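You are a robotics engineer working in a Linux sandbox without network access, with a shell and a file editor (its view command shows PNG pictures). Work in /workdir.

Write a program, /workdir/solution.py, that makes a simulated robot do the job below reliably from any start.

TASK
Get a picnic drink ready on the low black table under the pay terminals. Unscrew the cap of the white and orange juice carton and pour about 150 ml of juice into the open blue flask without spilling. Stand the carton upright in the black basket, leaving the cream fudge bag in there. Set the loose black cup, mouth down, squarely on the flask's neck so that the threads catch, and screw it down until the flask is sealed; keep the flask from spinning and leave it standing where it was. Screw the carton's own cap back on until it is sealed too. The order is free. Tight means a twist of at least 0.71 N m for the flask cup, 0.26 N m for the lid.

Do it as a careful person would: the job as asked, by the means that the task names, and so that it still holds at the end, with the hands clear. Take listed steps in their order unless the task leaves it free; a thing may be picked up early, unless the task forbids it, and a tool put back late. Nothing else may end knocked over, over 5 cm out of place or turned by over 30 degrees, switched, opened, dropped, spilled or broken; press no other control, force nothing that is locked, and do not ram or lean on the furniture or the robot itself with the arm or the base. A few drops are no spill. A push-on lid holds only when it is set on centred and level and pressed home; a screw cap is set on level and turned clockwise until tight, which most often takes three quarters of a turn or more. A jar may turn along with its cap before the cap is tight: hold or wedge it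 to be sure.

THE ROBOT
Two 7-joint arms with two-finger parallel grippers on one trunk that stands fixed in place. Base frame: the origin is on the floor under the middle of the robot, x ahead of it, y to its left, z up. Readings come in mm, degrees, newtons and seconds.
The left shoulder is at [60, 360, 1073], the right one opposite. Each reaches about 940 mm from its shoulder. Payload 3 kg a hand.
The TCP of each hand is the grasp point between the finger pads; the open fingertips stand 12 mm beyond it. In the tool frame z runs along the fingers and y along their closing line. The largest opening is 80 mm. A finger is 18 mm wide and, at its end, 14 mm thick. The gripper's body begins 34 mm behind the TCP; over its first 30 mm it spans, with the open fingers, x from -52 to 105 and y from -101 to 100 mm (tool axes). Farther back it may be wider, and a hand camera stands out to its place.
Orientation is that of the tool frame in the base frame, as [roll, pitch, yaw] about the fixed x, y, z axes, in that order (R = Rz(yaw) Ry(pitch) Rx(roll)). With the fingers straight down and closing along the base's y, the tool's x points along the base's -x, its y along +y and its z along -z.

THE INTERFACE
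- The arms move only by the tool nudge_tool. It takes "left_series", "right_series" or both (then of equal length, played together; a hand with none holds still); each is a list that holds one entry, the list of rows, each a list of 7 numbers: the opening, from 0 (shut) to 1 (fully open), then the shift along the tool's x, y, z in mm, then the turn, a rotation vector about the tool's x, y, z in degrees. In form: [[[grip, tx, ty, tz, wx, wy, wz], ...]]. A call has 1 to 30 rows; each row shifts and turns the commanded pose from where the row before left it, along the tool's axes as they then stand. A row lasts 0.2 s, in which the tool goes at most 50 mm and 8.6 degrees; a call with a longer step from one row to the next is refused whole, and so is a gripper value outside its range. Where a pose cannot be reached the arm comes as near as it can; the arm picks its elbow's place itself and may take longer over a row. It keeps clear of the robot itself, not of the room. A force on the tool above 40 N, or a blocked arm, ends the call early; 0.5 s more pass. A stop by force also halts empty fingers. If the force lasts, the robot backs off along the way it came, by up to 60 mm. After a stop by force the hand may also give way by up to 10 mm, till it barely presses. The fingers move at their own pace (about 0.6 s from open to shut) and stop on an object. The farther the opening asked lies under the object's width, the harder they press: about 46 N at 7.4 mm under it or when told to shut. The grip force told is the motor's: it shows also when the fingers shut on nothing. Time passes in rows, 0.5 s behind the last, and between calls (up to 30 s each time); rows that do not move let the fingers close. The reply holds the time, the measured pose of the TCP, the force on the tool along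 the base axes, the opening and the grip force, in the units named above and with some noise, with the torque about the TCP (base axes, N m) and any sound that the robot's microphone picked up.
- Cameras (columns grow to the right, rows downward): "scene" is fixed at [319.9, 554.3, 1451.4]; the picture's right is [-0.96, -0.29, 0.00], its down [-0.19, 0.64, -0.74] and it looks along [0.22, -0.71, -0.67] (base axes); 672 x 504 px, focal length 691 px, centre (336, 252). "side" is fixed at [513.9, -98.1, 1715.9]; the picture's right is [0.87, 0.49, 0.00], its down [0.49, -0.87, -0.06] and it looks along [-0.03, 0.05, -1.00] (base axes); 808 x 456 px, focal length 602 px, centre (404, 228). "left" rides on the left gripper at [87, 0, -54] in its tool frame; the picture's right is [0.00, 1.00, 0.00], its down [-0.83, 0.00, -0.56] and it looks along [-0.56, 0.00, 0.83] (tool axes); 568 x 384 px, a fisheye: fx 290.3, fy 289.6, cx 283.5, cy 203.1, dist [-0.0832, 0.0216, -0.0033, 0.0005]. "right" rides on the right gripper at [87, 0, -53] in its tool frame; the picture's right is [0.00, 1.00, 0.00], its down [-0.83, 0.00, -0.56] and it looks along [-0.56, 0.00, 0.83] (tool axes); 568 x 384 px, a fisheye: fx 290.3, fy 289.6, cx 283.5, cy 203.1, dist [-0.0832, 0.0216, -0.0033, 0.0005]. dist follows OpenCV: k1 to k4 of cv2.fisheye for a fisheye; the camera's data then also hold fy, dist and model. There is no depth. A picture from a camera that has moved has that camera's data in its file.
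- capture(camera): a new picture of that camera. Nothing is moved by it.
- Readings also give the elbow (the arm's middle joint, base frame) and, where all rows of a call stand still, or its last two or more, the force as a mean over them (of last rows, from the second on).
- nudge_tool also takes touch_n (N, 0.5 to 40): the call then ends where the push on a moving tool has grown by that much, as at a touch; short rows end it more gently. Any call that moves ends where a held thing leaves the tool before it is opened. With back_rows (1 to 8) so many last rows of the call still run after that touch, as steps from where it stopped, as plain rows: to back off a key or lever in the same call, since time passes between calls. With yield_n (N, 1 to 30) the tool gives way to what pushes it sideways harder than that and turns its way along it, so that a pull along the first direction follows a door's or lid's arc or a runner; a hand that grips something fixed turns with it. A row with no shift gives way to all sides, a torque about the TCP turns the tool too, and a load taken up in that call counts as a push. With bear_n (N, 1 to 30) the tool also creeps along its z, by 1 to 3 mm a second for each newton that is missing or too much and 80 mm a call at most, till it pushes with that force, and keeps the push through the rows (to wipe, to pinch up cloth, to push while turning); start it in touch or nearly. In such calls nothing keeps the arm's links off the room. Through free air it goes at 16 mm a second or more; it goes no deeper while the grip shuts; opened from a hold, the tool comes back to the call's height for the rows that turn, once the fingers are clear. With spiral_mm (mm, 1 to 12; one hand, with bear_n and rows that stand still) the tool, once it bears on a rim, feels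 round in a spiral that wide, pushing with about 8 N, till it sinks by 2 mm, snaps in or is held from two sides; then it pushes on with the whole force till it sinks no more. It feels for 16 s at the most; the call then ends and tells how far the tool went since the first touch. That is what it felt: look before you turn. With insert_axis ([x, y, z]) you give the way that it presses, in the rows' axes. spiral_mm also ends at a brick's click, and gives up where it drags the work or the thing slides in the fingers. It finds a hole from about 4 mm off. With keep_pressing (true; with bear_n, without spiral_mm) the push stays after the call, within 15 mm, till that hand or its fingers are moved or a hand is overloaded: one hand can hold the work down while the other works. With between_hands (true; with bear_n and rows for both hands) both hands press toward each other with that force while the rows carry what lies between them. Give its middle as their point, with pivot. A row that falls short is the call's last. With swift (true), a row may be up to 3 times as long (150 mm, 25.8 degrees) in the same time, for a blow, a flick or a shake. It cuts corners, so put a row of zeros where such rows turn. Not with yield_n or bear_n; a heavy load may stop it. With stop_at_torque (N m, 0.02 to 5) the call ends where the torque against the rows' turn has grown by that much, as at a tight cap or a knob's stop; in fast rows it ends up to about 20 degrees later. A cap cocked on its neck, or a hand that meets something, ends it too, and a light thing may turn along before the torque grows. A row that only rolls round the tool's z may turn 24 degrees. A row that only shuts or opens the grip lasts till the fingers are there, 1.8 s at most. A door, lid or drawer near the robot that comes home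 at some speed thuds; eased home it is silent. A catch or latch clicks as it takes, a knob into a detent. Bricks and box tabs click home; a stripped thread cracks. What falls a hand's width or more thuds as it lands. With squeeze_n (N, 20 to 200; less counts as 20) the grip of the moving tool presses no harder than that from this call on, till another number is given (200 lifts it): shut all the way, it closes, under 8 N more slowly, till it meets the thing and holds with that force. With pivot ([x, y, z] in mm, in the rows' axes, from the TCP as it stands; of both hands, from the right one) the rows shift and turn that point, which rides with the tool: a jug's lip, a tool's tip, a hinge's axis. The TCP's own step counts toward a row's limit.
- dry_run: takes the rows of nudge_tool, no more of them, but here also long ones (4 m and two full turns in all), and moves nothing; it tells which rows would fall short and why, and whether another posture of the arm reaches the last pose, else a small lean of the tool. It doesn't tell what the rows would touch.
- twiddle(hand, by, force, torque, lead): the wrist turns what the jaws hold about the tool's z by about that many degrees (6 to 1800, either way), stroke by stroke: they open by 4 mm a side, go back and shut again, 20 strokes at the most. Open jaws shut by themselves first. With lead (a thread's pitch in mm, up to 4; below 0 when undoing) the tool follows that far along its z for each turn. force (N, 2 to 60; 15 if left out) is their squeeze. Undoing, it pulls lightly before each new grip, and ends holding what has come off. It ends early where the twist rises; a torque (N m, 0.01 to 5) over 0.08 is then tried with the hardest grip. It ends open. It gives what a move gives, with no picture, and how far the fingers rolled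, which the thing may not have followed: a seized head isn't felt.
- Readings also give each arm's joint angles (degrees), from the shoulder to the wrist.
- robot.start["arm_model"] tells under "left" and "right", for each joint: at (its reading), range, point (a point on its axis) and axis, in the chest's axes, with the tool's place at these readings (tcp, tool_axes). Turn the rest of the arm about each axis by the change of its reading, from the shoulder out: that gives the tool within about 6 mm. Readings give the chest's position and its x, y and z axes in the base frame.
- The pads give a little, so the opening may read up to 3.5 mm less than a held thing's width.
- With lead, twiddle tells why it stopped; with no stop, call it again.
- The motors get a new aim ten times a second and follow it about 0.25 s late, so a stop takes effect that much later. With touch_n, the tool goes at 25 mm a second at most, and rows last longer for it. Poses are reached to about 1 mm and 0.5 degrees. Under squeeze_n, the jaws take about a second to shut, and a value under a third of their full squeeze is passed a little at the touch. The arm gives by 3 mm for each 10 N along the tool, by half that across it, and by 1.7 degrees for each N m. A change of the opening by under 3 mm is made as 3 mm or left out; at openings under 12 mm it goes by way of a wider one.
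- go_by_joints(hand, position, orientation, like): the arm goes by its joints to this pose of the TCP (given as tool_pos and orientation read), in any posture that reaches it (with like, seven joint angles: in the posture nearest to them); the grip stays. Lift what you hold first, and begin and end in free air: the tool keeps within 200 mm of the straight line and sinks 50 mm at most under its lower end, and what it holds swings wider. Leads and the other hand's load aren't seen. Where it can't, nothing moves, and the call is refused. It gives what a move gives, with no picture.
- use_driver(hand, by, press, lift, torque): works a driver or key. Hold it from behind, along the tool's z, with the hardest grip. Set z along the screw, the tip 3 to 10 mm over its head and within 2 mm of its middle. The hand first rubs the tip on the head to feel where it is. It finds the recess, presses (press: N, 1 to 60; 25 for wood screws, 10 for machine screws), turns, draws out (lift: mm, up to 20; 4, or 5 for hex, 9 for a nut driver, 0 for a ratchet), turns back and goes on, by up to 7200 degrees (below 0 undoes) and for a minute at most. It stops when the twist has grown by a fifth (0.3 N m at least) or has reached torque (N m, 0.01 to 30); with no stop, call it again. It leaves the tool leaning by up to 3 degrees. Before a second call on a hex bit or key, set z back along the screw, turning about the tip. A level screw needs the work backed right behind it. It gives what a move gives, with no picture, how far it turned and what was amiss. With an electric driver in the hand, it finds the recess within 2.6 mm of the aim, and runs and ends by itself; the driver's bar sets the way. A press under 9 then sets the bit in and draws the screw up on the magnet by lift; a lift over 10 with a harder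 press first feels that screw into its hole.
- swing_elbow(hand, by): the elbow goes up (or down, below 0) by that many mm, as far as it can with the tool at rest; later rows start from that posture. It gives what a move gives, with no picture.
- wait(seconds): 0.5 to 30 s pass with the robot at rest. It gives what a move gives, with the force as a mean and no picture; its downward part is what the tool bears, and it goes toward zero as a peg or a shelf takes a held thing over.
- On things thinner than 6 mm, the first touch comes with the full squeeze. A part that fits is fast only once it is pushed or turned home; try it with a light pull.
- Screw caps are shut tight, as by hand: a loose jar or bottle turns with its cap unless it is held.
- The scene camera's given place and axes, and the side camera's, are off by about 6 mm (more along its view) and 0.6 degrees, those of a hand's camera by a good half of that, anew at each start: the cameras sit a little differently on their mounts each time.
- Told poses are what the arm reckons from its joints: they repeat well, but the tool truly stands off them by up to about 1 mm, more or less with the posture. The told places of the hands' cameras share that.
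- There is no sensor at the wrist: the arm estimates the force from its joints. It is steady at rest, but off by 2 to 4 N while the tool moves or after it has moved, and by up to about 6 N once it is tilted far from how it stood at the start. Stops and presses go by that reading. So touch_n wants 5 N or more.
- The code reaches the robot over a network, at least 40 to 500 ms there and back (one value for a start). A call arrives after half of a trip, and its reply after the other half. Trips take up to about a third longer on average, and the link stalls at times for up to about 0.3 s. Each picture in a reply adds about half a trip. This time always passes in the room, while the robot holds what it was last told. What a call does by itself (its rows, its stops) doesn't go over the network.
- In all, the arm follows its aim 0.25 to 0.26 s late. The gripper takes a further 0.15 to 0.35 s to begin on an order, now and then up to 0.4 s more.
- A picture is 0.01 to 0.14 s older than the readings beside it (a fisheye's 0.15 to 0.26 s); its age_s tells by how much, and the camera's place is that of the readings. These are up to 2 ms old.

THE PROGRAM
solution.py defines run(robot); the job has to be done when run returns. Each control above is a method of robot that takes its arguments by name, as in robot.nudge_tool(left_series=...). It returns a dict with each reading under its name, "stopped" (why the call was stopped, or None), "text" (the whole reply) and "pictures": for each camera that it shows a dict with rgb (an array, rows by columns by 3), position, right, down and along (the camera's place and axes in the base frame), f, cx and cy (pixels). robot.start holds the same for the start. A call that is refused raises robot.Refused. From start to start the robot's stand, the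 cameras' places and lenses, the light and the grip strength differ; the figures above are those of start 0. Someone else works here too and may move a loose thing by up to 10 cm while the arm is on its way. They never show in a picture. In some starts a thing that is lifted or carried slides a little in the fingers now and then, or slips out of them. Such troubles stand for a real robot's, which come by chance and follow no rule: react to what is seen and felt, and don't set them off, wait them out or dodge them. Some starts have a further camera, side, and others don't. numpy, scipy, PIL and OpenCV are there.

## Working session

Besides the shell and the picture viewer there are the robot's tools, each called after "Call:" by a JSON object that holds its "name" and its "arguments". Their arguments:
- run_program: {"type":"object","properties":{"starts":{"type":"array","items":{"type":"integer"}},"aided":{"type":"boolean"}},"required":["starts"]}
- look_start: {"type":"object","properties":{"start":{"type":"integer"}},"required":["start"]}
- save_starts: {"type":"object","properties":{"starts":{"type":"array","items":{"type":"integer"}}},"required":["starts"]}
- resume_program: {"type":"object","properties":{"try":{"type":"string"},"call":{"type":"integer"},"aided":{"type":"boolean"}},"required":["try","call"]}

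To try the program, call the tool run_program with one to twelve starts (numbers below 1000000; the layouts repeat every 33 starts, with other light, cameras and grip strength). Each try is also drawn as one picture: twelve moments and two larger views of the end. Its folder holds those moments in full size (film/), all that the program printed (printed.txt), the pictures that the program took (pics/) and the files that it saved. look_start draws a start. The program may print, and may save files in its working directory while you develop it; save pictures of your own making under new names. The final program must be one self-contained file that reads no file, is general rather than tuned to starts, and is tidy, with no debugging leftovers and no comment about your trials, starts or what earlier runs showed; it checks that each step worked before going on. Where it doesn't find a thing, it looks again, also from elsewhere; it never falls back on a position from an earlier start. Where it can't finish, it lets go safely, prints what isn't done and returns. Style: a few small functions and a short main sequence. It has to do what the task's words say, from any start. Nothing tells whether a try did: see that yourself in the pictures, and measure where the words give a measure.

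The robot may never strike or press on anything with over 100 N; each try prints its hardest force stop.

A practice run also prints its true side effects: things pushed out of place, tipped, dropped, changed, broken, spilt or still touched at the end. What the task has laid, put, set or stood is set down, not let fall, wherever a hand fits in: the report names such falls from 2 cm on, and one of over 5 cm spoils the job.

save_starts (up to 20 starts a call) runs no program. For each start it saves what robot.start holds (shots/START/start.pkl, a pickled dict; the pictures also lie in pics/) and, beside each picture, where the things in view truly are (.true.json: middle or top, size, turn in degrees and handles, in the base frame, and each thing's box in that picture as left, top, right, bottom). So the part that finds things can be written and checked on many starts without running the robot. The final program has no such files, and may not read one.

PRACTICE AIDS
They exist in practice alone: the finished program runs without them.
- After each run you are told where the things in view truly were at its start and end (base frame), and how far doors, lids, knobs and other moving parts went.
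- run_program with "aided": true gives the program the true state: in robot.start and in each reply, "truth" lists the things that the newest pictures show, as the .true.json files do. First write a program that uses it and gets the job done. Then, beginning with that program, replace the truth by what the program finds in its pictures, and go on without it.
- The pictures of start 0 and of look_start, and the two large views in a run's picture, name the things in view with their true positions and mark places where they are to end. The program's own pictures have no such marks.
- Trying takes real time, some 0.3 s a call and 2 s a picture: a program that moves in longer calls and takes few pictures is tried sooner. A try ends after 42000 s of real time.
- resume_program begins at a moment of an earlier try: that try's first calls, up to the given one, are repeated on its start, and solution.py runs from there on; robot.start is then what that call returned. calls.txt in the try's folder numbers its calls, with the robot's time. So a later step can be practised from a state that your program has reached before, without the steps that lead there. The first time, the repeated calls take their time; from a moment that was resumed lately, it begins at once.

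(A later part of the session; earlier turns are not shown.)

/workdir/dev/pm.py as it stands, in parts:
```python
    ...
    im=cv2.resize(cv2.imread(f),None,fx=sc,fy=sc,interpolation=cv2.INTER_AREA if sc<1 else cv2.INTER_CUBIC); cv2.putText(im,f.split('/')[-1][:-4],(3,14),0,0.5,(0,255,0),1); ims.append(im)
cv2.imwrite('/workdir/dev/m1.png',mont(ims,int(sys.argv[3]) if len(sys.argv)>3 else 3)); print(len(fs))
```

```bash
cd /workdir/runs; ls 012_start18 | head -50 | tr '\n' ' '; echo; cut -c1-260 012_start18/log.txt | grep -v "^      T" | head -150
```

```text
c003_left.png c004_right.png c007_right.png c009_right.png c012_right.png c017_left.png c019_left.png c025_left.png c027_right.png c029_right.png c031_right.png c033_right.png c035_right.png c037_right.png calls.txt film film.png log.txt pics printed.txt shots.pkl solution.py 
   locate <lambda> 1 support 0.96 foot [465.2, 115.2, 1156.9] yaw 89.97 z [56.2, -0.1, -82.7] moved 5.41
   locate <lambda> 1 support 0.98 foot [472.6, -370.1, 1109.7] yaw 90.02 z [56.2, -0.1, -82.7] moved 5.75
== STEP survey
#1 t=2.5 w=8 l nudge_tool {'left_series': 8} -> [419.8, 279.7, 999.6] tilt 90.1 gw 80.0 gf 0.1 F [1.6, -0.5, -1.3] Mz 0.23 -0.17 
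#2 t=4.7 w=14 r nudge_tool {'right_series': 8} -> [399.6, -220.9, 999.7] tilt 90.1 gw 80.0 gf 0.1 F [1.6, -1.0, 0.1] Mz 0.25 0.03 
#3 t=4.7 w=15 l capture {'camera': 'left'} -> [419.8, 279.7, 999.7] tilt 90.0 gw 80.0 gf 0.0 F [2.0, -1.5, -0.9] Mz 0.25 0.03 
#4 t=4.7 w=17 r capture {'camera': 'right'} -> [399.6, -220.9, 999.7] tilt 90.1 gw 80.0 gf 0.1 F [1.6, -1.0, 0.1] Mz 0.25 0.03 
   locate flask_shape 45 support 0.93 foot [619.5, -195.4, 555.8] yaw 0.0 z [0.0, 0.1, 100.0] moved 201.32
   locate carton_shape 90 support 0.92 foot [570.3, 80.2, 555.9] yaw 0.71 z [-0.0, -0.0, 100.0] moved 85.53
   locate cup_shape 45 support 0.89 foot [516.7, -150.3, 555.8] yaw -2.12 z [-0.0, -0.0, 100.0] moved 171.84
   locate basket_shape 20 support 0.68 foot [691.8, 5.6, 555.9] yaw 75.82 z [0.0, -0.0, 100.0] moved 92.01
#5 t=18.3 w=70 r go_by_joints {'hand': 'right', 'position': [470.0, -80.0, 900.0], 'orientation': [180.0, -88.0, 0.0], 'like': [72, 20, -19, 150, -124, 78, -6]} -> [469.9, -80.2, 900.1] tilt 2.0 gw 80.0 gf 0.0 F [-6.2, 1.8, 4.0] Mz 0.2 -0.29 
== STEP open_carton
#6 t=20.1 w=76 r nudge_tool {'right_series': 6} -> [485.6, 79.1, 847.8] tilt 0.0 gw 80.0 gf 0.0 F [-5.9, 0.7, 4.3] Mz 0.18 -0.09 
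#7 t=20.1 w=78 r capture {'camera': 'right'} -> [485.6, 79.1, 847.8] tilt 0.0 gw 80.0 gf 0.0 F [-5.9, 0.7, 4.3] Mz 0.18 -0.09 
   locate carton_shape 1 support 0.91 foot [568.7, 80.6, 558.7] yaw 0.3 z [0.2, 0.0, 100.0] moved 3.25
   locate carton_shape 27 support 0.91 foot [568.7, 80.6, 558.7] yaw 0.3 z [0.2, 0.0, 100.0] moved 3.25
#8 t=22.4 w=86 r nudge_tool {'right_series': 4} -> [511.1, 80.8, 765.7] tilt 0.0 gw 80.0 gf 0.1 F [-6.0, 2.0, 4.9] Mz 0.23 0.01 
#9 t=22.4 w=88 r capture {'camera': 'right'} -> [511.1, 80.8, 765.7] tilt 0.0 gw 80.0 gf 0.1 F [-6.0, 2.0, 4.9] Mz 0.23 0.01 
   locate carton_shape 1 support 0.89 foot [569.4, 79.9, 557.4] yaw 0.15 z [0.0, 0.2, 100.0] moved 1.56
   locate carton_shape 27 support 0.89 foot [569.4, 79.9, 557.4] yaw 0.15 z [0.0, 0.2, 100.0] moved 1.56
#10 t=25.3 w=97 r nudge_tool {'right_series': 7} -> [561.2, 79.5, 701.4] tilt 0.1 gw 80.0 gf 0.1 F [-5.4, 2.8, 3.6] Mz 0.24 -0.36 
#11 t=26.9 w=106 r nudge_tool {'right_series': 1, 'squeeze_n': 28} -> [561.2, 79.5, 701.5] tilt 0.2 gw 64.7 gf 24.1 F [-5.0, 2.3, 3.2] Mz 0.24 -0.35 
#12 t=26.9 w=108 r capture {'camera': 'right'} -> [561.2, 79.5, 701.5] tilt 0.2 gw 64.7 gf 24.1 F [-5.0, 2.3, 3.2] Mz 0.24 -0.35 
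   locate carton_shape 1 support 0.74 foot [571.6, 79.8, 555.8] yaw -0.25 z [-0.4, 0.0, 100.0] moved 2.75
#13 t=28.2 w=116 r nudge_tool {'right_series': 2} -> [561.2, 79.6, 701.5] tilt 0.2 gw 64.7 gf 24.1 F [-5.6, 2.2, 3.4] Mz 0.24 -0.34 
#14 t=29.9 w=127 l nudge_tool {'left_series': 1} -> [419.9, 279.8, 999.7] tilt 90.0 gw 38.2 gf 0.1 F [1.0, 0.2, -2.1] Mz 0.24 -0.33 
#15 t=32.2 w=140 l go_by_joints {'hand': 'left', 'position': [571.0, 80.0, 878.0], 'orientation': [180.0, -0.0, 120.0], 'like': [25, 38, -2, 103, 2, 42, -33]} -> [570.6, 80.2, 877.8] tilt 90.0 gw 38.2 gf 0.0 F [0.1, 2.9, -0.2] Mz 0.07 -0.3 
#16 t=33.2 w=146 l nudge_tool {'left_series': 2} -> [571.5, 79.3, 877.7] tilt 90.0 gw 38.2 gf 0.1 F [0.3, 1.5, -1.2] Mz 0.01 -0.32 
#17 t=33.2 w=147 l capture {'camera': 'left'} -> [571.5, 79.3, 877.7] tilt 90.0 gw 38.2 gf 0.1 F [0.3, 1.5, -1.2] Mz 0.01 -0.32 
   locate capped_shape 1 support 0.91 foot [570.0, 78.3, 554.2] yaw -0.02 z [0.1, -0.2, 100.0] moved 2.42
   locate capped_shape 27 support 0.92 foot [570.0, 78.3, 554.2] yaw -0.01 z [0.1, -0.1, 100.0] moved 2.4
#18 t=35.1 w=156 l nudge_tool {'left_series': 3} -> [569.2, 78.3, 834.5] tilt 90.0 gw 38.2 gf 0.1 F [-0.3, 1.7, -1.2] Mz 0.15 -0.3 
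#19 t=35.1 w=158 l capture {'camera': 'left'} -> [569.2, 78.3, 834.5] tilt 90.0 gw 38.2 gf 0.1 F [-0.3, 1.7, -1.2] Mz 0.15 -0.3 
   locate capped_shape 1 support 0.92 foot [570.1, 78.1, 554.5] yaw -0.01 z [0.0, -0.1, 100.0] moved 0.43
   locate capped_shape 27 support 0.92 foot [570.1, 78.1, 554.5] yaw -0.01 z [0.0, -0.1, 100.0] moved 0.43
#20 t=37.5 w=169 l nudge_tool {'left_series': 4} -> [570.2, 77.1, 791.4] tilt 90.0 gw 38.2 gf 0.0 F [0.1, 2.3, -1.9] Mz 0.35 -0.31 
#21 t=38.8 w=176 l nudge_tool {'left_series': 1, 'squeeze_n': 200} -> [570.5, 77.5, 791.5] tilt 90.0 gw 26.1 gf 46.8 F [1.0, 3.1, -1.6] Mz 0.31 -0.31 
#22 t=68.6 w=342 l twiddle {'hand': 'left', 'by': -450, 'force': 30, 'lead': -3} -> [568.9, 80.2, 799.1] tilt 89.8 gw 26.5 gf 27.8 F [1.5, 1.8, -4.7] Mz -0.01 -0.46 STOP it has come off its thread and is still held
   TEXT  ... orce: 24.2 | right_joint angles: [64.8, 66.1, -10.4, 97.3, -116.6, 73.6, -10.4] | right_elbow: [211.0, -75.1, 1127.0] | chest position: [0.1, 0.2, 1073.1] | chest axes: [[1.0, 0.0, 0.0], [0.0, 1.0, 0.0], [0.0, 0.0, 1.0]] | fingers rolled: -341.0 |
#23 t=70.4 w=357 l nudge_tool {'left_series': 6} -> [569.1, 79.7, 899.4] tilt 89.8 gw 26.5 gf 46.0 F [0.4, 3.0, -2.5] Mz 0.02 -0.43 
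#24 t=74.9 w=394 l go_by_joints {'hand': 'left', 'position': [591.0, 320.0, 930.0], 'orientation': [-155.0, 0.0, 166.0], 'like': [33, 15, -42, 126, 43, 56, -53]} -> [590.3, 320.3, 929.6] tilt 89.8 gw 26.5 gf 46.0 F [2.5, 1.1, -1.0] Mz 0.02 -0.54 
#25 t=74.9 w=396 l capture {'camera': 'left'} -> [590.3, 320.3, 929.6] tilt 89.8 gw 26.5 gf 46.0 F [2.5, 1.1, -1.0] Mz 0.02 -0.54 
   locate lid_shape 1 support 0.9 foot [589.1, 315.6, 920.1] yaw 43.55 z [10.2, 40.3, 90.9] moved 1.41
== STEP pour
#26 t=77.3 w=408 r nudge_tool {'right_series': 8} -> [560.8, 79.1, 831.7] tilt 0.2 gw 64.7 gf 25.3 F [-6.2, 2.1, -1.3] Mz 0.01 -0.43 
#27 t=77.3 w=409 r capture {'camera': 'right'} -> [560.8, 79.1, 831.7] tilt 0.2 gw 64.7 gf 25.3 F [-6.2, 2.1, -1.3] Mz 0.01 -0.43 
   locate carton_shape 1 support 0.76 foot [570.8, 79.0, 686.0] yaw -0.17 z [-0.1, 0.1, 100.0] moved 0.65
#28 t=79.2 w=417 r nudge_tool {'right_series': 5} -> [543.4, -29.4, 830.6] tilt 0.2 gw 64.7 gf 24.4 F [-7.0, 2.8, -0.4] Mz 0.03 -0.07 
#29 t=79.2 w=418 r capture {'camera': 'right'} -> [543.4, -29.4, 830.6] tilt 0.2 gw 64.7 gf 24.4 F [-7.0, 2.8, -0.4] Mz 0.03 -0.07 
   locate carton_shape 1 support 0.71 foot [554.2, -31.6, 685.0] yaw -9.92 z [-0.8, 0.5, 100.0] moved 0.62
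   locate flask_shape 1 support 0.0 foot [613.5, -201.1, 555.8] yaw 0.0 z [0.0, 0.0, 100.0] moved 8.49
   locate flask_shape 9 support 0.53 foot [555.2, -170.0, 555.8] yaw -0.0 z [-0.0, -0.0, 100.0] moved 69.05
#30 t=80.9 w=427 r nudge_tool {'right_series': 3} -> [477.9, -4.3, 830.6] tilt 0.2 gw 64.7 gf 24.6 F [-6.5, 1.4, -0.9] Mz 0.07 -0.2 
#31 t=80.9 w=429 r capture {'camera': 'right'} -> [477.9, -4.3, 830.6] tilt 0.2 gw 64.7 gf 24.6 F [-6.5, 1.4, -0.9] Mz 0.07 -0.2 
   locate carton_shape 1 support 0.71 foot [487.8, -6.3, 684.9] yaw -9.94 z [-0.0, 0.1, 100.0] moved 0.82
   locate flask_shape 1 support 0.0 foot [543.2, -161.0, 555.8] yaw 0.0 z [0.0, 0.0, 100.0] moved 15.0
   locate flask_shape 9 support 0.45 foot [500.1, -134.0, 555.8] yaw 0.0 z [-0.0, -0.0, 100.0] moved 65.77
#32 t=82.7 w=439 r nudge_tool {'right_series': 4} -> [402.9, 61.8, 850.2] tilt 0.2 gw 64.7 gf 24.4 F [-7.4, 0.0, -1.2] Mz 0.13 -0.01 
#33 t=82.7 w=441 r capture {'camera': 'right'} -> [402.9, 61.8, 850.2] tilt 0.2 gw 64.7 gf 24.4 F [-7.4, 0.0, -1.2] Mz 0.13 -0.01 
   locate carton_shape 1 support 0.75 foot [412.8, 59.1, 704.3] yaw -10.29 z [-0.2, 0.8, 100.0] moved 0.29
   locate flask_shape 1 support 0.0 foot [488.0, -146.0, 555.8] yaw 0.0 z [0.0, 0.0, 100.0] moved 16.97
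   locate flask_shape 9 support 0.39 foot [452.2, -114.0, 555.8] yaw -0.0 z [-0.0, -0.0, 100.0] moved 51.85
#34 t=84.3 w=450 r nudge_tool {'right_series': 3} -> [404.0, 2.1, 851.0] tilt 0.2 gw 64.7 gf 24.2 F [-6.5, 2.2, -1.2] Mz 0.13 -0.17 
#35 t=84.3 w=452 r capture {'camera': 'right'} -> [404.0, 2.1, 851.0] tilt 0.2 gw 64.7 gf 24.2 F [-6.5, 2.2, -1.2] Mz 0.13 -0.17 
   locate carton_shape 1 support 0.72 foot [414.4, 0.2, 704.7] yaw -10.35 z [-0.6, -0.0, 100.0] moved 0.85
   locate flask_shape 1 support 0.0 foot [488.0, -146.0, 555.8] yaw 0.0 z [0.0, 0.0, 100.0] moved 16.97
   locate flask_shape 9 support 0.41 foot [455.5, -166.1, 555.8] yaw -0.0 z [-0.0, -0.0, 100.0] moved 54.87
#36 t=86.1 w=463 r nudge_tool {'right_series': 3} -> [382.8, 31.7, 880.6] tilt 0.0 gw 64.7 gf 24.5 F [-7.4, 3.1, -1.4] Mz 0.14 -0.25 
#37 t=86.1 w=466 r capture {'camera': 'right'} -> [382.8, 31.7, 880.6] tilt 0.0 gw 64.7 gf 24.5 F [-7.4, 3.1, -1.4] Mz 0.14 -0.25 
   locate carton_shape 1 support 0.72 foot [393.0, 29.5, 734.6] yaw -10.31 z [-0.4, 0.3, 100.0] moved 0.78
   locate flask_shape 1 support 0.0 foot [488.0, -146.0, 555.8] yaw 0.0 z [0.0, 0.0, 100.0] moved 16.97
   locate flask_shape 9 support 0.45 foot [495.9, -254.1, 555.8] yaw -0.0 z [-0.0, -0.0, 100.0] moved 120.13
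Traceback (most recent call last):
  File "solution.py", line 928, in f
    try: step(job)
         ~~~~^^^^^
  File "solution.py", line 693, in pour
    home_in(right, job.flask, flask_shape, right.bring(beside @ frame(-45 * Z)), right.bring(beside))
    ~~~~~~~^^^^^^^^^^^^^^^^^^^^^^^^^^^^^^^^^^^^^^^^^^^^^^^^^^^^^^^^^^^^^^^^^^^^^^^^^^^^^^^^^^^^^^^^^^
  File "solution.py", line 563, in home_in
    raise Trouble(f'the {thing.name} is not to be seen')
<run_path>.Trouble: the flask is not to be seen

#38 t=89.1 w=486 r nudge_tool {'right_series': 9} -> [560.5, 77.6, 879.9] tilt 0.1 gw 64.7 gf 24.5 F [-7.1, 1.2, -1.1] Mz 0.2 -0.1 
#39 t=96.2 w=524 r nudge_tool {'right_series': 30, 'touch_n': 6} -> [560.7, 77.5, 825.7] tilt 0.2 gw 64.0 gf 25.1 F [-6.7, 1.2, -1.6] Mz 0.2 -0.06 
#40 t=102.9 w=568 r nudge_tool {'right_series': 30, 'touch_n': 6} -> [560.5, 77.9, 771.9] tilt 0.2 gw 64.0 gf 24.6 F [-7.2, 2.1, -0.8] Mz 0.2 -0.15 
#41 t=109.5 w=602 r nudge_tool {'right_series': 30, 'touch_n': 6} -> [560.5, 77.5, 718.0] tilt 0.2 gw 64.0 gf 25.3 F [-6.2, 2.4, -0.7] Mz 0.19 -0.13 
#42 t=111.7 w=616 r nudge_tool {'right_series': 14, 'touch_n': 6} -> [560.3, 77.6, 709.3] tilt 0.1 gw 64.0 gf 25.5 F [-5.1, 2.0, 0.7] Mz 0.2 -0.23 STOP stopped in row 7 (right hand): the force on the tool changed by as much as was asked; the commanded pose now
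   TEXT  ... the tool's z of: [150.0, -200.0] | chest position: [0.2, 0.2, 1073.1] | chest axes: [[1.0, 0.0, -0.0001], [0.0, 1.0, 0.0], [0.0001, 0.0, 1.0]] | stopped in row 7 (right hand): the force on the tool changed by as much as was asked; the commanded po
#43 t=112.8 w=622 r nudge_tool {'right_series': 1} -> [560.4, 77.7, 709.5] tilt 0.1 gw 80.0 gf 0.1 F [-5.3, 1.9, 4.2] Mz 0.2 -0.22 
#44 t=114.4 w=629 r nudge_tool {'right_series': 5} -> [500.4, 77.7, 709.5] tilt 0.1 gw 80.0 gf 0.1 F [-6.3, 1.8, 2.8] Mz 0.18 -0.32 
#45 t=118.4 w=647 l nudge_tool {'left_series': 16} -> [570.1, 76.6, 929.3] tilt 90.1 gw 26.1 gf 45.9 F [0.2, 1.3, -0.8] Mz 0.09 -0.32 
#46 t=125.0 w=677 l nudge_tool {'left_series': 30, 'touch_n': 6} -> [570.2, 76.7, 875.6] tilt 90.1 gw 26.1 gf 45.4 F [1.0, 2.0, -1.0] Mz 0.11 -0.34 
#47 t=131.6 w=704 l nudge_tool {'left_series': 30, 'touch_n': 6} -> [570.0, 77.5, 821.8] tilt 90.1 gw 26.1 gf 45.8 F [-0.5, 1.2, -1.4] Mz -0.06 -0.34 
#48 t=135.3 w=721 l nudge_tool {'left_series': 17, 'touch_n': 6} -> [569.7, 76.9, 798.9] tilt 90.1 gw 26.1 gf 46.2 F [1.1, 1.4, -1.1] Mz 0.22 -0.34 STOP stopped in row 15 (left hand): the force on the tool changed by as much as was asked; the commanded pose no
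   TEXT  ...  about the tool's z of: [210.0, -180.0] | chest position: [0.1, 0.2, 1073.1] | chest axes: [[1.0, 0.0, 0.0], [0.0, 1.0, 0.0], [0.0, 0.0, 1.0]] | stopped in row 15 (left hand): the force on the tool changed by as much as was asked; the commanded po
#49 t=136.9 w=728 l nudge_tool {'left_series': 1} -> [569.7, 76.9, 798.9] tilt 90.1 gw 79.6 gf 0.0 F [1.0, 1.2, -1.0] Mz 0.21 -0.35 
#50 t=138.3 w=732 l nudge_tool {'left_series': 4} -> [570.2, 77.4, 859.0] tilt 90.1 gw 79.6 gf 0.1 F [0.9, 0.3, -3.5] Mz 0.13 -0.34 
```

```bash
cd /workdir/runs && cat > ../dev/mm.py <<'E'
import sys, cv2, numpy as np, glob
# mm.py run start:n ...
run=sys.argv[1]; ims=[]
for a in sys.argv[2:]:
    s,n=a.split(':'); f=glob.glob('/workdir/runs/%s_start%s/c%03d_*.png'%(run,s,int(n)))[0]; im=cv2.imread(f); cv2.putText(im,a,(5,20),0,.7,(0,0,255),2); ims.append(im)
k=2 if len(ims)<=4 else 3
while len(ims)%k: ims.append(ims[0]*0)
cv2.imwrite('/workdir/dev/m1.png',np.vstack([np.hstack(ims[i:i+k]) for i in range(0,len(ims),k)]))
E
for s in 17 18 19 21 22 23 26 27 28; do echo == $s; grep -v "^      T" 012_start$s/log.txt | sed -n '/STEP pour/,$p' | cut -c1-150 | sed -n '5,14p' | grep -v carton_shape; done; python3 ../dev/mm.py 012 18:29 18:31 17:29 17:31
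```

```text
== 17
#28 t=84.4 w=447 r nudge_tool {'right_series': 5} -> [546.5, 20.1, 829.8] tilt 0.2 gw 65.4 gf 28.1 F [0.6, 1.3, -3.7] Mz 0.05 -0.15 
#29 t=84.4 w=449 r capture {'camera': 'right'} -> [546.5, 20.1, 829.8] tilt 0.2 gw 65.4 gf 28.1 F [0.6, 1.3, -3.7] Mz 0.05 -0.15 
   locate flask_shape 1 support 0.65 foot [619.2, -144.6, 555.6] yaw 0.07 z [-0.1, -0.1, 100.0] moved 3.49
   locate flask_shape 9 support 0.65 foot [619.6, -145.5, 555.6] yaw -0.15 z [0.0, -0.0, 100.0] moved 2.93
#30 t=86.2 w=459 r nudge_tool {'right_series': 3} -> [586.6, 13.1, 830.9] tilt 0.2 gw 65.4 gf 28.5 F [1.1, 1.0, -4.7] Mz 0.03 -0.21 
#31 t=86.2 w=461 r capture {'camera': 'right'} -> [586.6, 13.1, 830.9] tilt 0.2 gw 65.4 gf 28.5 F [1.1, 1.0, -4.7] Mz 0.03 -0.21 
   locate flask_shape 1 support 0.63 foot [619.3, -145.6, 555.6] yaw -0.02 z [-0.0, 0.0, 100.0] moved 0.9
   locate flask_shape 9 support 0.63 foot [619.4, -145.7, 555.6] yaw -0.03 z [-0.0, 0.0, 100.0] moved 0.94
== 18
#28 t=79.2 w=417 r nudge_tool {'right_series': 5} -> [543.4, -29.4, 830.6] tilt 0.2 gw 64.7 gf 24.4 F [-7.0, 2.8, -0.4] Mz 0.03 -0.07 
#29 t=79.2 w=418 r capture {'camera': 'right'} -> [543.4, -29.4, 830.6] tilt 0.2 gw 64.7 gf 24.4 F [-7.0, 2.8, -0.4] Mz 0.03 -0.07 
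   locate flask_shape 1 support 0.0 foot [613.5, -201.1, 555.8] yaw 0.0 z [0.0, 0.0, 100.0] moved 8.49
   locate flask_shape 9 support 0.53 foot [555.2, -170.0, 555.8] yaw -0.0 z [-0.0, -0.0, 100.0] moved 69.05
#30 t=80.9 w=427 r nudge_tool {'right_series': 3} -> [477.9, -4.3, 830.6] tilt 0.2 gw 64.7 gf 24.6 F [-6.5, 1.4, -0.9] Mz 0.07 -0.2 
#31 t=80.9 w=429 r capture {'camera': 'right'} -> [477.9, -4.3, 830.6] tilt 0.2 gw 64.7 gf 24.6 F [-6.5, 1.4, -0.9] Mz 0.07 -0.2 
   locate flask_shape 1 support 0.0 foot [543.2, -161.0, 555.8] yaw 0.0 z [0.0, 0.0, 100.0] moved 15.0
   locate flask_shape 9 support 0.45 foot [500.1, -134.0, 555.8] yaw 0.0 z [-0.0, -0.0, 100.0] moved 65.77
== 19
#28 t=89.9 w=482 r nudge_tool {'right_series': 5} -> [542.9, 69.9, 830.1] tilt 0.0 gw 65.3 gf 27.4 F [4.8, 0.5, 0.5] Mz -0.12 -0.17 
#29 t=89.9 w=486 r capture {'camera': 'right'} -> [542.9, 69.9, 830.1] tilt 0.0 gw 65.3 gf 27.4 F [4.8, 0.5, 0.5] Mz -0.12 -0.17 
   locate flask_shape 1 support 0.66 foot [620.4, -96.3, 555.7] yaw 0.03 z [-0.1, -0.0, 100.0] moved 0.58
   locate flask_shape 9 support 0.66 foot [620.3, -96.1, 555.7] yaw 0.14 z [-0.1, -0.1, 100.0] moved 0.46
#30 t=92.2 w=497 r nudge_tool {'right_series': 3} -> [587.2, 61.7, 829.8] tilt 0.0 gw 65.3 gf 27.9 F [5.5, -0.2, -0.1] Mz -0.18 -0.06 
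#31 t=92.2 w=500 r capture {'camera': 'right'} -> [587.2, 61.7, 829.8] tilt 0.0 gw 65.3 gf 27.9 F [5.5, -0.2, -0.1] Mz -0.18 -0.06 
   locate flask_shape 1 support 0.69 foot [619.1, -94.9, 555.7] yaw -0.03 z [-0.1, 0.0, 100.0] moved 1.8
   locate flask_shape 9 support 0.69 foot [619.1, -94.9, 555.7] yaw -0.03 z [-0.1, 0.0, 100.0] moved 1.8
== 21
#28 t=90.0 w=491 r nudge_tool {'right_series': 5} -> [537.1, -30.2, 831.0] tilt 0.1 gw 65.2 gf 28.0 F [2.2, -1.9, -0.6] Mz 0.18 0.42 
#29 t=90.0 w=494 r capture {'camera': 'right'} -> [537.1, -30.2, 831.0] tilt 0.1 gw 65.2 gf 28.0 F [2.2, -1.9, -0.6] Mz 0.18 0.42 
   locate flask_shape 1 support 0.45 foot [617.2, -193.1, 555.7] yaw 0.26 z [-0.0, -0.0, 100.0] moved 3.76
   locate flask_shape 9 support 0.69 foot [661.8, -278.4, 555.7] yaw -0.16 z [0.0, 0.0, 100.0] moved 95.46
#30 t=92.3 w=507 r nudge_tool {'right_series': 4} -> [584.4, -112.6, 831.7] tilt 0.3 gw 65.2 gf 27.6 F [0.7, 1.7, 0.2] Mz 0.14 0.17 
#31 t=92.3 w=510 r capture {'camera': 'right'} -> [584.4, -112.6, 831.7] tilt 0.3 gw 65.2 gf 27.6 F [0.7, 1.7, 0.2] Mz 0.14 0.17 
   locate flask_shape 1 support 0.12 foot [650.9, -265.3, 555.7] yaw -0.1 z [0.0, 0.0, 100.0] moved 17.05
   locate flask_shape 9 support 0.57 foot [585.2, -238.8, 555.7] yaw -0.01 z [-0.0, -0.0, 100.0] moved 86.23
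== 22
#28 t=78.7 w=407 r nudge_tool {'right_series': 5} -> [540.0, 70.1, 830.6] tilt 0.1 gw 65.1 gf 26.3 F [-2.8, -5.1, -3.9] Mz -0.01 0.83 
#29 t=78.7 w=408 r capture {'camera': 'right'} -> [540.0, 70.1, 830.6] tilt 0.1 gw 65.1 gf 26.3 F [-2.8, -5.1, -3.9] Mz -0.01 0.83 
   locate flask_shape 1 support 0.65 foot [620.0, -97.7, 555.6] yaw -0.22 z [-0.0, -0.0, 100.0] moved 3.07
   locate flask_shape 9 support 0.65 foot [620.0, -97.8, 555.6] yaw -0.29 z [0.0, -0.0, 100.0] moved 3.08
#30 t=80.3 w=417 r nudge_tool {'right_series': 3} -> [588.6, 59.8, 830.4] tilt 0.2 gw 65.1 gf 25.7 F [-4.6, -6.8, -2.8] Mz -0.1 0.91 
#31 t=80.3 w=419 r capture {'camera': 'right'} -> [588.6, 59.8, 830.4] tilt 0.2 gw 65.1 gf 25.7 F [-4.6, -6.8, -2.8] Mz -0.1 0.91 
   locate flask_shape 1 support 0.62 foot [618.8, -96.9, 555.6] yaw -0.01 z [-0.0, 0.0, 100.0] moved 1.51
   locate flask_shape 9 support 0.62 foot [618.8, -96.9, 555.6] yaw -0.01 z [-0.0, 0.0, 100.0] moved 1.51
== 23
#28 t=82.5 w=455 r nudge_tool {'right_series': 5} -> [540.4, 19.6, 830.3] tilt 0.2 gw 64.8 gf 24.4 F [-1.1, 0.3, -3.9] Mz -0.12 -0.09 
#29 t=82.5 w=457 r capture {'camera': 'right'} -> [540.4, 19.6, 830.3] tilt 0.2 gw 64.8 gf 24.4 F [-1.1, 0.3, -3.9] Mz -0.12 -0.09 
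   locate flask_shape 1 support 0.0 foot [608.7, -134.1, 555.4] yaw 0.0 z [0.0, 0.0, 100.0] moved 15.0
   locate flask_shape 9 support 0.5 foot [552.3, -119.8, 555.4] yaw -0.01 z [-0.0, -0.0, 100.0] moved 70.48
#30 t=84.6 w=470 r nudge_tool {'right_series': 4} -> [475.0, 45.9, 830.6] tilt 0.1 gw 64.8 gf 24.3 F [-0.2, -1.1, -5.3] Mz -0.1 0.09 
#31 t=84.6 w=472 r capture {'camera': 'right'} -> [475.0, 45.9, 830.6] tilt 0.1 gw 64.8 gf 24.3 F [-0.2, -1.1, -5.3] Mz -0.1 0.09 
   locate flask_shape 1 support 0.0 foot [546.2, -110.9, 555.4] yaw 0.0 z [0.0, 0.0, 100.0] moved 10.82
   locate flask_shape 9 support 0.47 foot [500.8, -99.3, 555.4] yaw 0.01 z [-0.0, 0.0, 100.0] moved 55.31
== 26
#28 t=86.7 w=456 r nudge_tool {'right_series': 5} -> [541.0, 71.3, 830.4] tilt 0.4 gw 65.3 gf 29.2 F [1.1, 4.1, -3.4] Mz 0.09 -0.26 
#29 t=86.7 w=459 r capture {'camera': 'right'} -> [541.0, 71.3, 830.4] tilt 0.4 gw 65.3 gf 29.2 F [1.1, 4.1, -3.4] Mz 0.09 -0.26 
   locate flask_shape 1 support 0.64 foot [619.9, -97.4, 555.5] yaw -0.22 z [0.1, 0.0, 100.0] moved 3.58
   locate flask_shape 9 support 0.63 foot [619.8, -97.2, 555.5] yaw -0.18 z [0.1, -0.0, 100.0] moved 3.37
#30 t=88.7 w=469 r nudge_tool {'right_series': 3} -> [587.5, 59.8, 830.9] tilt 0.0 gw 65.3 gf 29.1 F [2.6, 2.3, -3.9] Mz 0.1 -0.05 
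#31 t=88.7 w=472 r capture {'camera': 'right'} -> [587.5, 59.8, 830.9] tilt 0.0 gw 65.3 gf 29.1 F [2.6, 2.3, -3.9] Mz 0.1 -0.05 
   locate flask_shape 1 support 0.62 foot [619.0, -96.7, 555.5] yaw -0.08 z [0.0, 0.0, 100.0] moved 1.29
   locate flask_shape 9 support 0.62 foot [619.0, -96.7, 555.5] yaw -0.08 z [0.0, 0.0, 100.0] moved 1.29
== 27
#28 t=81.5 w=431 r nudge_tool {'right_series': 5} -> [541.9, 20.9, 830.3] tilt 0.3 gw 65.1 gf 26.4 F [-1.5, -0.8, -3.2] Mz 0.03 0.02 
#29 t=81.5 w=433 r capture {'camera': 'right'} -> [541.9, 20.9, 830.3] tilt 0.3 gw 65.1 gf 26.4 F [-1.5, -0.8, -3.2] Mz 0.03 0.02 
   locate flask_shape 1 support 0.0 foot [612.6, -151.0, 556.1] yaw 0.0 z [0.0, 0.0, 100.0] moved 8.49
   locate flask_shape 9 support 0.56 foot [554.0, -116.7, 556.1] yaw 0.01 z [-0.0, 0.0, 100.0] moved 70.53
#30 t=83.4 w=445 r nudge_tool {'right_series': 4} -> [476.9, 49.2, 830.4] tilt 0.2 gw 65.1 gf 26.5 F [-1.1, -1.3, -5.1] Mz 0.03 -0.03 
#31 t=83.4 w=448 r capture {'camera': 'right'} -> [476.9, 49.2, 830.4] tilt 0.2 gw 65.1 gf 26.5 F [-1.1, -1.3, -5.1] Mz 0.03 -0.03 
   locate flask_shape 1 support 0.0 foot [545.0, -107.7, 556.1] yaw 0.0 z [0.0, 0.0, 100.0] moved 12.73
   locate flask_shape 9 support 0.45 foot [505.6, -106.1, 556.1] yaw -0.0 z [-0.0, -0.0, 100.0] moved 49.57
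== 28
#28 t=84.0 w=456 r nudge_tool {'right_series': 5} -> [540.9, 17.7, 830.5] tilt 0.1 gw 64.4 gf 24.6 F [1.2, -7.2, 3.5] Mz 0.12 0.36 
#29 t=84.0 w=458 r capture {'camera': 'right'} -> [540.9, 17.7, 830.5] tilt 0.1 gw 64.4 gf 24.6 F [1.2, -7.2, 3.5] Mz 0.12 0.36 
   locate flask_shape 1 support 0.65 foot [621.3, -147.3, 555.1] yaw -0.14 z [-0.0, -0.0, 100.0] moved 3.72
   locate flask_shape 9 support 0.65 foot [621.3, -147.4, 555.1] yaw -0.11 z [-0.0, -0.0, 100.0] moved 3.78
#30 t=85.8 w=468 r nudge_tool {'right_series': 3} -> [588.5, 10.8, 830.2] tilt 0.1 gw 64.4 gf 24.4 F [1.1, -9.0, 1.6] Mz 0.1 0.57 
#31 t=85.8 w=470 r capture {'camera': 'right'} -> [588.5, 10.8, 830.2] tilt 0.1 gw 64.4 gf 24.4 F [1.1, -9.0, 1.6] Mz 0.1 0.57 
   locate flask_shape 1 support 0.66 foot [620.6, -147.0, 555.1] yaw -0.02 z [-0.1, -0.0, 100.0] moved 0.67
   locate flask_shape 9 support 0.66 foot [620.6, -147.1, 555.1] yaw -0.02 z [-0.1, 0.0, 100.0] moved 0.68
```

View /workdir/dev/m1.png

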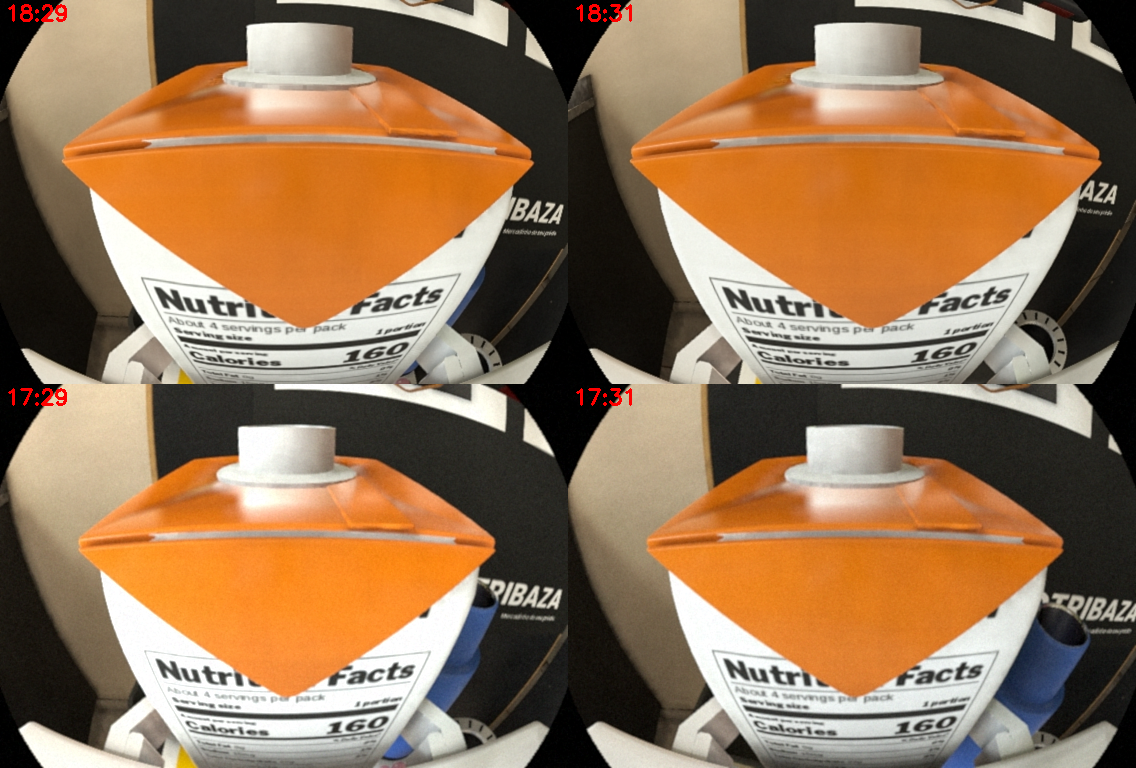

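```bash
cd /workdir/runs && sed -n '/STEP stand_carton/,$p' 012_start26/log.txt | cut -c1-330 | sed 's/left_series/L/;s/right_series/R/;s/nudge_tool//' | head -60
```

```text
== STEP stand_carton
#36 t=101.5 w=554 l  {'L': 2} -> [590.3, 420.7, 929.3] tilt 90.1 gw 26.2 gf 57.9 F [0.4, -0.2, -0.5] Mz 0.2 -0.17 
#37 t=101.5 w=557 l capture {'camera': 'left'} -> [590.3, 420.7, 929.3] tilt 90.1 gw 26.2 gf 57.9 F [0.4, -0.2, -0.5] Mz 0.2 -0.17 
      T juice carton [595.0, 59.0, 765.0] yaw 170.0 tilt 1 z [648.0, 882.0]; vacuum flask [619.0, -95.0, 682.0] yaw 180.0 tilt 0 z [556.0, 809.0]; black plastic basket [700.0, 142.0, 558.0] yaw -104.0 tilt None z None; lid [591.0, 417.0, 924.0] yaw 43.0 tilt 25 z [911.0, 937.0]; fudge bag [688.0, 65.0, 604.0] yaw -102.0 tilt 0 z
   locate lid_shape 1 support 0.87 foot [590.0, 415.3, 919.0] yaw 43.5 z [9.7, 41.3, 90.6] moved 0.56
   locate basket_shape 1 support 0.43 foot [677.4, 96.4, 555.5] yaw 73.69 z [0.0, -0.1, 100.0] moved 16.88
   locate basket_shape 45 support 0.65 foot [700.4, 142.4, 555.5] yaw 71.79 z [-0.0, 0.0, 100.0] moved 37.58
#38 t=103.8 w=569 l  {'L': 3} -> [621.4, 461.7, 929.3] tilt 89.7 gw 26.2 gf 57.6 F [-0.7, -1.3, -0.3] Mz 0.26 -0.16 
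#39 t=103.8 w=572 l capture {'camera': 'left'} -> [621.4, 461.7, 929.3] tilt 89.7 gw 26.2 gf 57.6 F [-0.7, -1.3, -0.3] Mz 0.26 -0.16 
      T juice carton [595.0, 59.0, 765.0] yaw 170.0 tilt 1 z [648.0, 882.0]; vacuum flask [619.0, -95.0, 682.0] yaw 180.0 tilt 0 z [556.0, 809.0]; black plastic basket [700.0, 142.0, 558.0] yaw -104.0 tilt None z None; lid [622.0, 460.0, 924.0] yaw 39.0 tilt 25 z [911.0, 937.0]; fudge bag [688.0, 65.0, 604.0] yaw -102.0 tilt 0 z
   locate lid_shape 1 support 0.95 foot [620.9, 457.5, 918.8] yaw 39.74 z [13.2, 40.3, 90.6] moved 1.13
   locate basket_shape 1 support 0.64 foot [699.6, 142.1, 555.6] yaw 71.49 z [0.0, 0.0, 100.0] moved 0.77
   locate basket_shape 45 support 0.65 foot [699.6, 142.1, 555.5] yaw 71.43 z [0.0, 0.0, 100.0] moved 0.75
#40 t=106.7 w=587 l  {'L': 4} -> [642.1, 394.4, 879.6] tilt 90.1 gw 26.2 gf 58.1 F [-1.4, -0.8, -1.7] Mz 0.25 -0.14 
#41 t=106.7 w=589 l capture {'camera': 'left'} -> [642.1, 394.4, 879.6] tilt 90.1 gw 26.2 gf 58.1 F [-1.4, -0.8, -1.7] Mz 0.25 -0.14 
      T juice carton [595.0, 59.0, 765.0] yaw 170.0 tilt 1 z [648.0, 882.0]; vacuum flask [619.0, -95.0, 682.0] yaw 180.0 tilt 0 z [556.0, 809.0]; black plastic basket [700.0, 142.0, 558.0] yaw -104.0 tilt None z None; lid [642.0, 391.0, 875.0] yaw 39.0 tilt 25 z [862.0, 888.0]; fudge bag [688.0, 65.0, 604.0] yaw -102.0 tilt 0 z
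   locate lid_shape 1 support 0.85 foot [640.8, 389.5, 869.7] yaw 39.5 z [12.8, 40.3, 90.6] moved 1.17
   locate basket_shape 1 support 0.68 foot [700.4, 142.5, 555.6] yaw 71.35 z [-0.0, 0.0, 100.0] moved 0.86
   locate basket_shape 45 support 0.7 foot [700.3, 142.5, 555.6] yaw 71.36 z [-0.0, 0.1, 100.0] moved 0.83
#42 t=109.5 w=606 l  {'L': 4} -> [623.9, 464.1, 930.1] tilt 90.1 gw 26.2 gf 57.8 F [0.3, 0.8, -0.8] Mz 0.16 -0.1 
#43 t=111.5 w=618 r  {'R': 6} -> [696.9, 160.2, 819.4] tilt 0.4 gw 65.3 gf 28.6 F [0.4, 0.9, -4.3] Mz 0.22 0.08 
#44 t=111.5 w=620 r capture {'camera': 'right'} -> [696.9, 160.2, 819.4] tilt 0.4 gw 65.3 gf 28.6 F [0.4, 0.9, -4.3] Mz 0.22 0.08 
      T juice carton [704.0, 158.0, 754.0] yaw 166.0 tilt 1 z [637.0, 871.0]; vacuum flask [619.0, -95.0, 682.0] yaw 180.0 tilt 0 z [556.0, 809.0]; black plastic basket [700.0, 142.0, 558.0] yaw -104.0 tilt None z None; lid [624.0, 461.0, 925.0] yaw 38.0 tilt 25 z [912.0, 938.0]; black plastic basket [700.0, 142.0, 598.0] yaw -1
   locate carton_shape 1 support 0.14 foot [706.1, 156.8, 658.2] yaw -14.63 z [0.0, 0.8, 100.0] moved 15.13
#45 t=118.6 w=656 r  {'R': 30, 'touch_n': 6} -> [697.1, 160.3, 765.3] tilt 0.0 gw 65.3 gf 28.6 F [1.7, 2.4, -3.9] Mz 0.22 -0.08 
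#46 t=122.6 w=680 r  {'R': 30, 'touch_n': 6} -> [697.1, 160.7, 741.8] tilt 0.1 gw 65.3 gf 28.7 F [1.9, 3.0, -3.4] Mz 0.21 -0.13 STOP stopped in row 16 (right hand): the force on the tool changed by as much as was asked; the commanded pose now lies on the row's line, as far along as the tool got
   TEXT  ... he tool's z of: [160.0, -160.0] | chest position: [0.2, 0.1, 1073.0] | chest axes: [[1.0, 0.0, -0.0001], [0.0, 1.0, 0.0], [0.0001, 0.0, 1.0]] | stopped in row 16 (right hand): the force on the tool changed by as much as was asked; the commanded pose now lies on the row's line, as far along as the tool got
#47 t=125.1 w=694 r  {'R': 9} -> [586.0, 61.1, 830.1] tilt 0.0 gw 65.3 gf 27.9 F [1.2, 4.1, -2.9] Mz 0.22 -0.37 
#48 t=126.2 w=700 l  {'L': 2} -> [624.1, 463.7, 930.0] tilt 90.1 gw 25.8 gf 58.0 F [-1.0, 0.3, -0.5] Mz 0.23 -0.37 
#49 t=126.2 w=702 l capture {'camera': 'left'} -> [624.1, 463.7, 930.0] tilt 90.1 gw 25.8 gf 58.0 F [-1.0, 0.3, -0.5] Mz 0.23 -0.37 
      T juice carton [593.0, 60.0, 758.0] yaw 170.0 tilt 1 z [640.0, 875.0]; vacuum flask [619.0, -95.0, 682.0] yaw 180.0 tilt 0 z [556.0, 809.0]; black plastic basket [693.0, 142.0, 558.0] yaw -101.0 tilt None z None; lid [624.0, 461.0, 925.0] yaw 38.0 tilt 25 z [912.0, 938.0]; fudge bag [693.0, 69.0, 604.0] yaw -117.0 tilt 0 z
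   locate lid_shape 1 support 0.95 foot [623.2, 458.7, 919.5] yaw 39.05 z [13.0, 40.0, 90.7] moved 0.74
   locate basket_shape 1 support 0.67 foot [692.6, 141.5, 555.6] yaw 74.82 z [0.0, -0.0, 100.0] moved 7.82
   locate basket_shape 45 support 0.67 foot [692.6, 141.5, 555.6] yaw 74.82 z [0.0, -0.0, 100.0] moved 7.82
#50 t=128.9 w=718 l  {'L': 3} -> [608.4, 423.7, 898.9] tilt 89.8 gw 25.8 gf 57.4 F [-0.4, -0.8, -0.1] Mz 0.08 -0.28 
#51 t=128.9 w=720 l capture {'camera': 'left'} -> [608.4, 423.7, 898.9] tilt 89.8 gw 25.8 gf 57.4 F [-0.4, -0.8, -0.1] Mz 0.08 -0.28 
      T juice carton [593.0, 60.0, 758.0] yaw 170.0 tilt 1 z [640.0, 875.0]; vacuum flask [619.0, -95.0, 682.0] yaw 180.0 tilt 0 z [556.0, 809.0]; black plastic basket [693.0, 142.0, 558.0] yaw -101.0 tilt None z None; lid [609.0, 420.0, 894.0] yaw 37.0 tilt 25 z [881.0, 907.0]; fudge bag [693.0, 69.0, 604.0] yaw -117.0 tilt 0 z
   locate lid_shape 1 support 0.85 foot [608.1, 418.3, 888.8] yaw 42.88 z [10.9, 41.1, 90.5] moved 0.65
   locate basket_shape 1 support 0.68 foot [693.0, 140.9, 555.6] yaw 74.78 z [-0.1, -0.0, 100.0] moved 0.66
   locate basket_shape 45 support 0.68 foot [811.5, 91.9, 555.5] yaw 75.15 z [0.0, -0.0, 100.0] moved 128.76
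#52 t=131.7 w=736 l  {'L': 3} -> [597.3, 456.6, 930.1] tilt 89.8 gw 25.8 gf 57.6 F [0.8, -0.8, -0.7] Mz -0.11 -0.26 
#53 t=133.6 w=747 r  {'R': 6} -> [690.9, 166.7, 819.8] tilt 0.2 gw 65.3 gf 28.6 F [0.2, 2.2, -3.4] Mz 0.07 -0.09 
#54 t=133.6 w=749 r capture {'camera': 'right'} -> [690.9, 166.7, 819.8] tilt 0.2 gw 65.3 gf 28.6 F [0.2, 2.2, -3.4] Mz 0.07 -0.09 
      T juice carton [691.0, 167.0, 748.0] yaw 169.0 tilt 8 z [628.0, 868.0]; vacuum flask [619.0, -95.0, 682.0] yaw 180.0 tilt 0 z [556.0, 809.0]; black plastic basket [693.0, 142.0, 558.0] yaw -101.0 tilt None z None; lid [598.0, 453.0, 925.0] yaw 37.0 tilt 25 z [912.0, 938.0]; black plastic basket [693.0, 142.0, 598.0] yaw -1
   locate carton_shape 1 support 0.06 foot [701.9, 164.9, 650.8] yaw -11.45 z [-0.5, 0.1, 100.0] moved 22.97
#55 t=135.6 w=761 r  {'R': 30, 'touch_n': 6} -> [691.1, 166.8, 818.3] tilt 0.0 gw 65.3 gf 27.9 F [0.9, 2.6, -2.3] Mz 0.06 -0.2 STOP stopped in row 4 (right hand): the force on the tool changed by as much as was asked; the commanded pose now lies on the row's line, as far along as the tool got
   TEXT  ... the tool's z of: [160.0, -160.0] | chest position: [0.2, 0.1, 1073.0] | chest axes: [[1.0, 0.0, -0.0001], [0.0, 1.0, 0.0], [0.0001, 0.0, 1.0]] | stopped in row 4 (right hand): the force on the tool changed by as much as was asked; the commanded pose now lies on the row's line, as far along as the tool got
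#56 t=137.7 w=778 r  {'R': 7} -> [585.4, 61.3, 831.5] tilt 0.3 gw 65.3 gf 28.3 F [2.3, 2.6, -2.2] Mz 0.05 -0.24 
#57 t=138.9 w=788 l  {'L': 2} -> [597.3, 457.3, 929.9] tilt 89.8 gw 25.8 gf 57.4 F [0.1, -0.8, -0.2] Mz 0.09 -0.23 
#58 t=138.9 w=791 l capture {'camera': 'left'} -> [597.3, 457.3, 929.9] tilt 89.8 gw 25.8 gf 57.4 F [0.1, -0.8, -0.2] Mz 0.09 -0.23 
      T juice carton [585.0, 62.0, 760.0] yaw 170.0 tilt 8 z [639.0, 880.0]; vacuum flask [619.0, -95.0, 682.0] yaw 180.0 tilt 0 z [556.0, 809.0]; black plastic basket [663.0, 138.0, 558.0] yaw -93.0 tilt None z None; lid [598.0, 454.0, 925.0] yaw 37.0 tilt 25 z [912.0, 938.0]; fudge bag [675.0, 67.0, 604.0] yaw -109.0 tilt 0 z 
   locate lid_shape 1 support 0.82 foot [596.8, 452.0, 919.7] yaw 42.88 z [11.0, 41.0, 90.5] moved 0.3
   locate basket_shape 1 support 0.58 foot [699.9, 151.4, 555.6] yaw 72.77 z [-0.0, 0.0, 100.0] moved 12.61
   locate basket_shape 45 support 0.7 foot [663.4, 138.4, 555.6] yaw 83.23 z [0.0, 0.0, 100.0] moved 29.71
#59 t=141.5 w=805 l  {'L': 4} -> [608.2, 378.7, 899.2] tilt 90.2 gw 25.8 gf 55.7 F [-1.3, -0.4, 0.8] Mz 0.13 -0.25 
#60 t=141.5 w=808 l capture {'camera': 'left'} -> [608.2, 378.7, 899.2] tilt 90.2 gw 25.8 gf 55.7 F [-1.3, -0.4, 0.8] Mz 0.13 -0.25 
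      T juice carton [585.0, 62.0, 759.0] yaw 170.0 tilt 8 z [639.0, 880.0]; vacuum flask [619.0, -95.0, 682.0] yaw 180.0 tilt 0 z [556.0, 809.0]; black plastic basket [663.0, 138.0, 558.0] yaw -93.0 tilt None z None; lid [608.0, 374.0, 892.0] yaw 32.0 tilt 25 z [879.0, 905.0]; fudge bag [675.0, 66.0, 604.0] yaw -109.0 tilt 0 z 
   locate lid_shape 1 support 0.83 foot [606.5, 372.7, 886.9] yaw 40.32 z [12.1, 40.8, 90.5] moved 2.45
   locate basket_shape 1 support 0.59 foot [705.0, 142.4, 555.6] yaw 72.42 z [0.0, -0.0, 100.0] moved 10.37
   locate basket_shape 45 support 0.68 foot [663.2, 138.0, 555.6] yaw 83.1 z [0.0, 0.0, 100.0] moved 39.06
```

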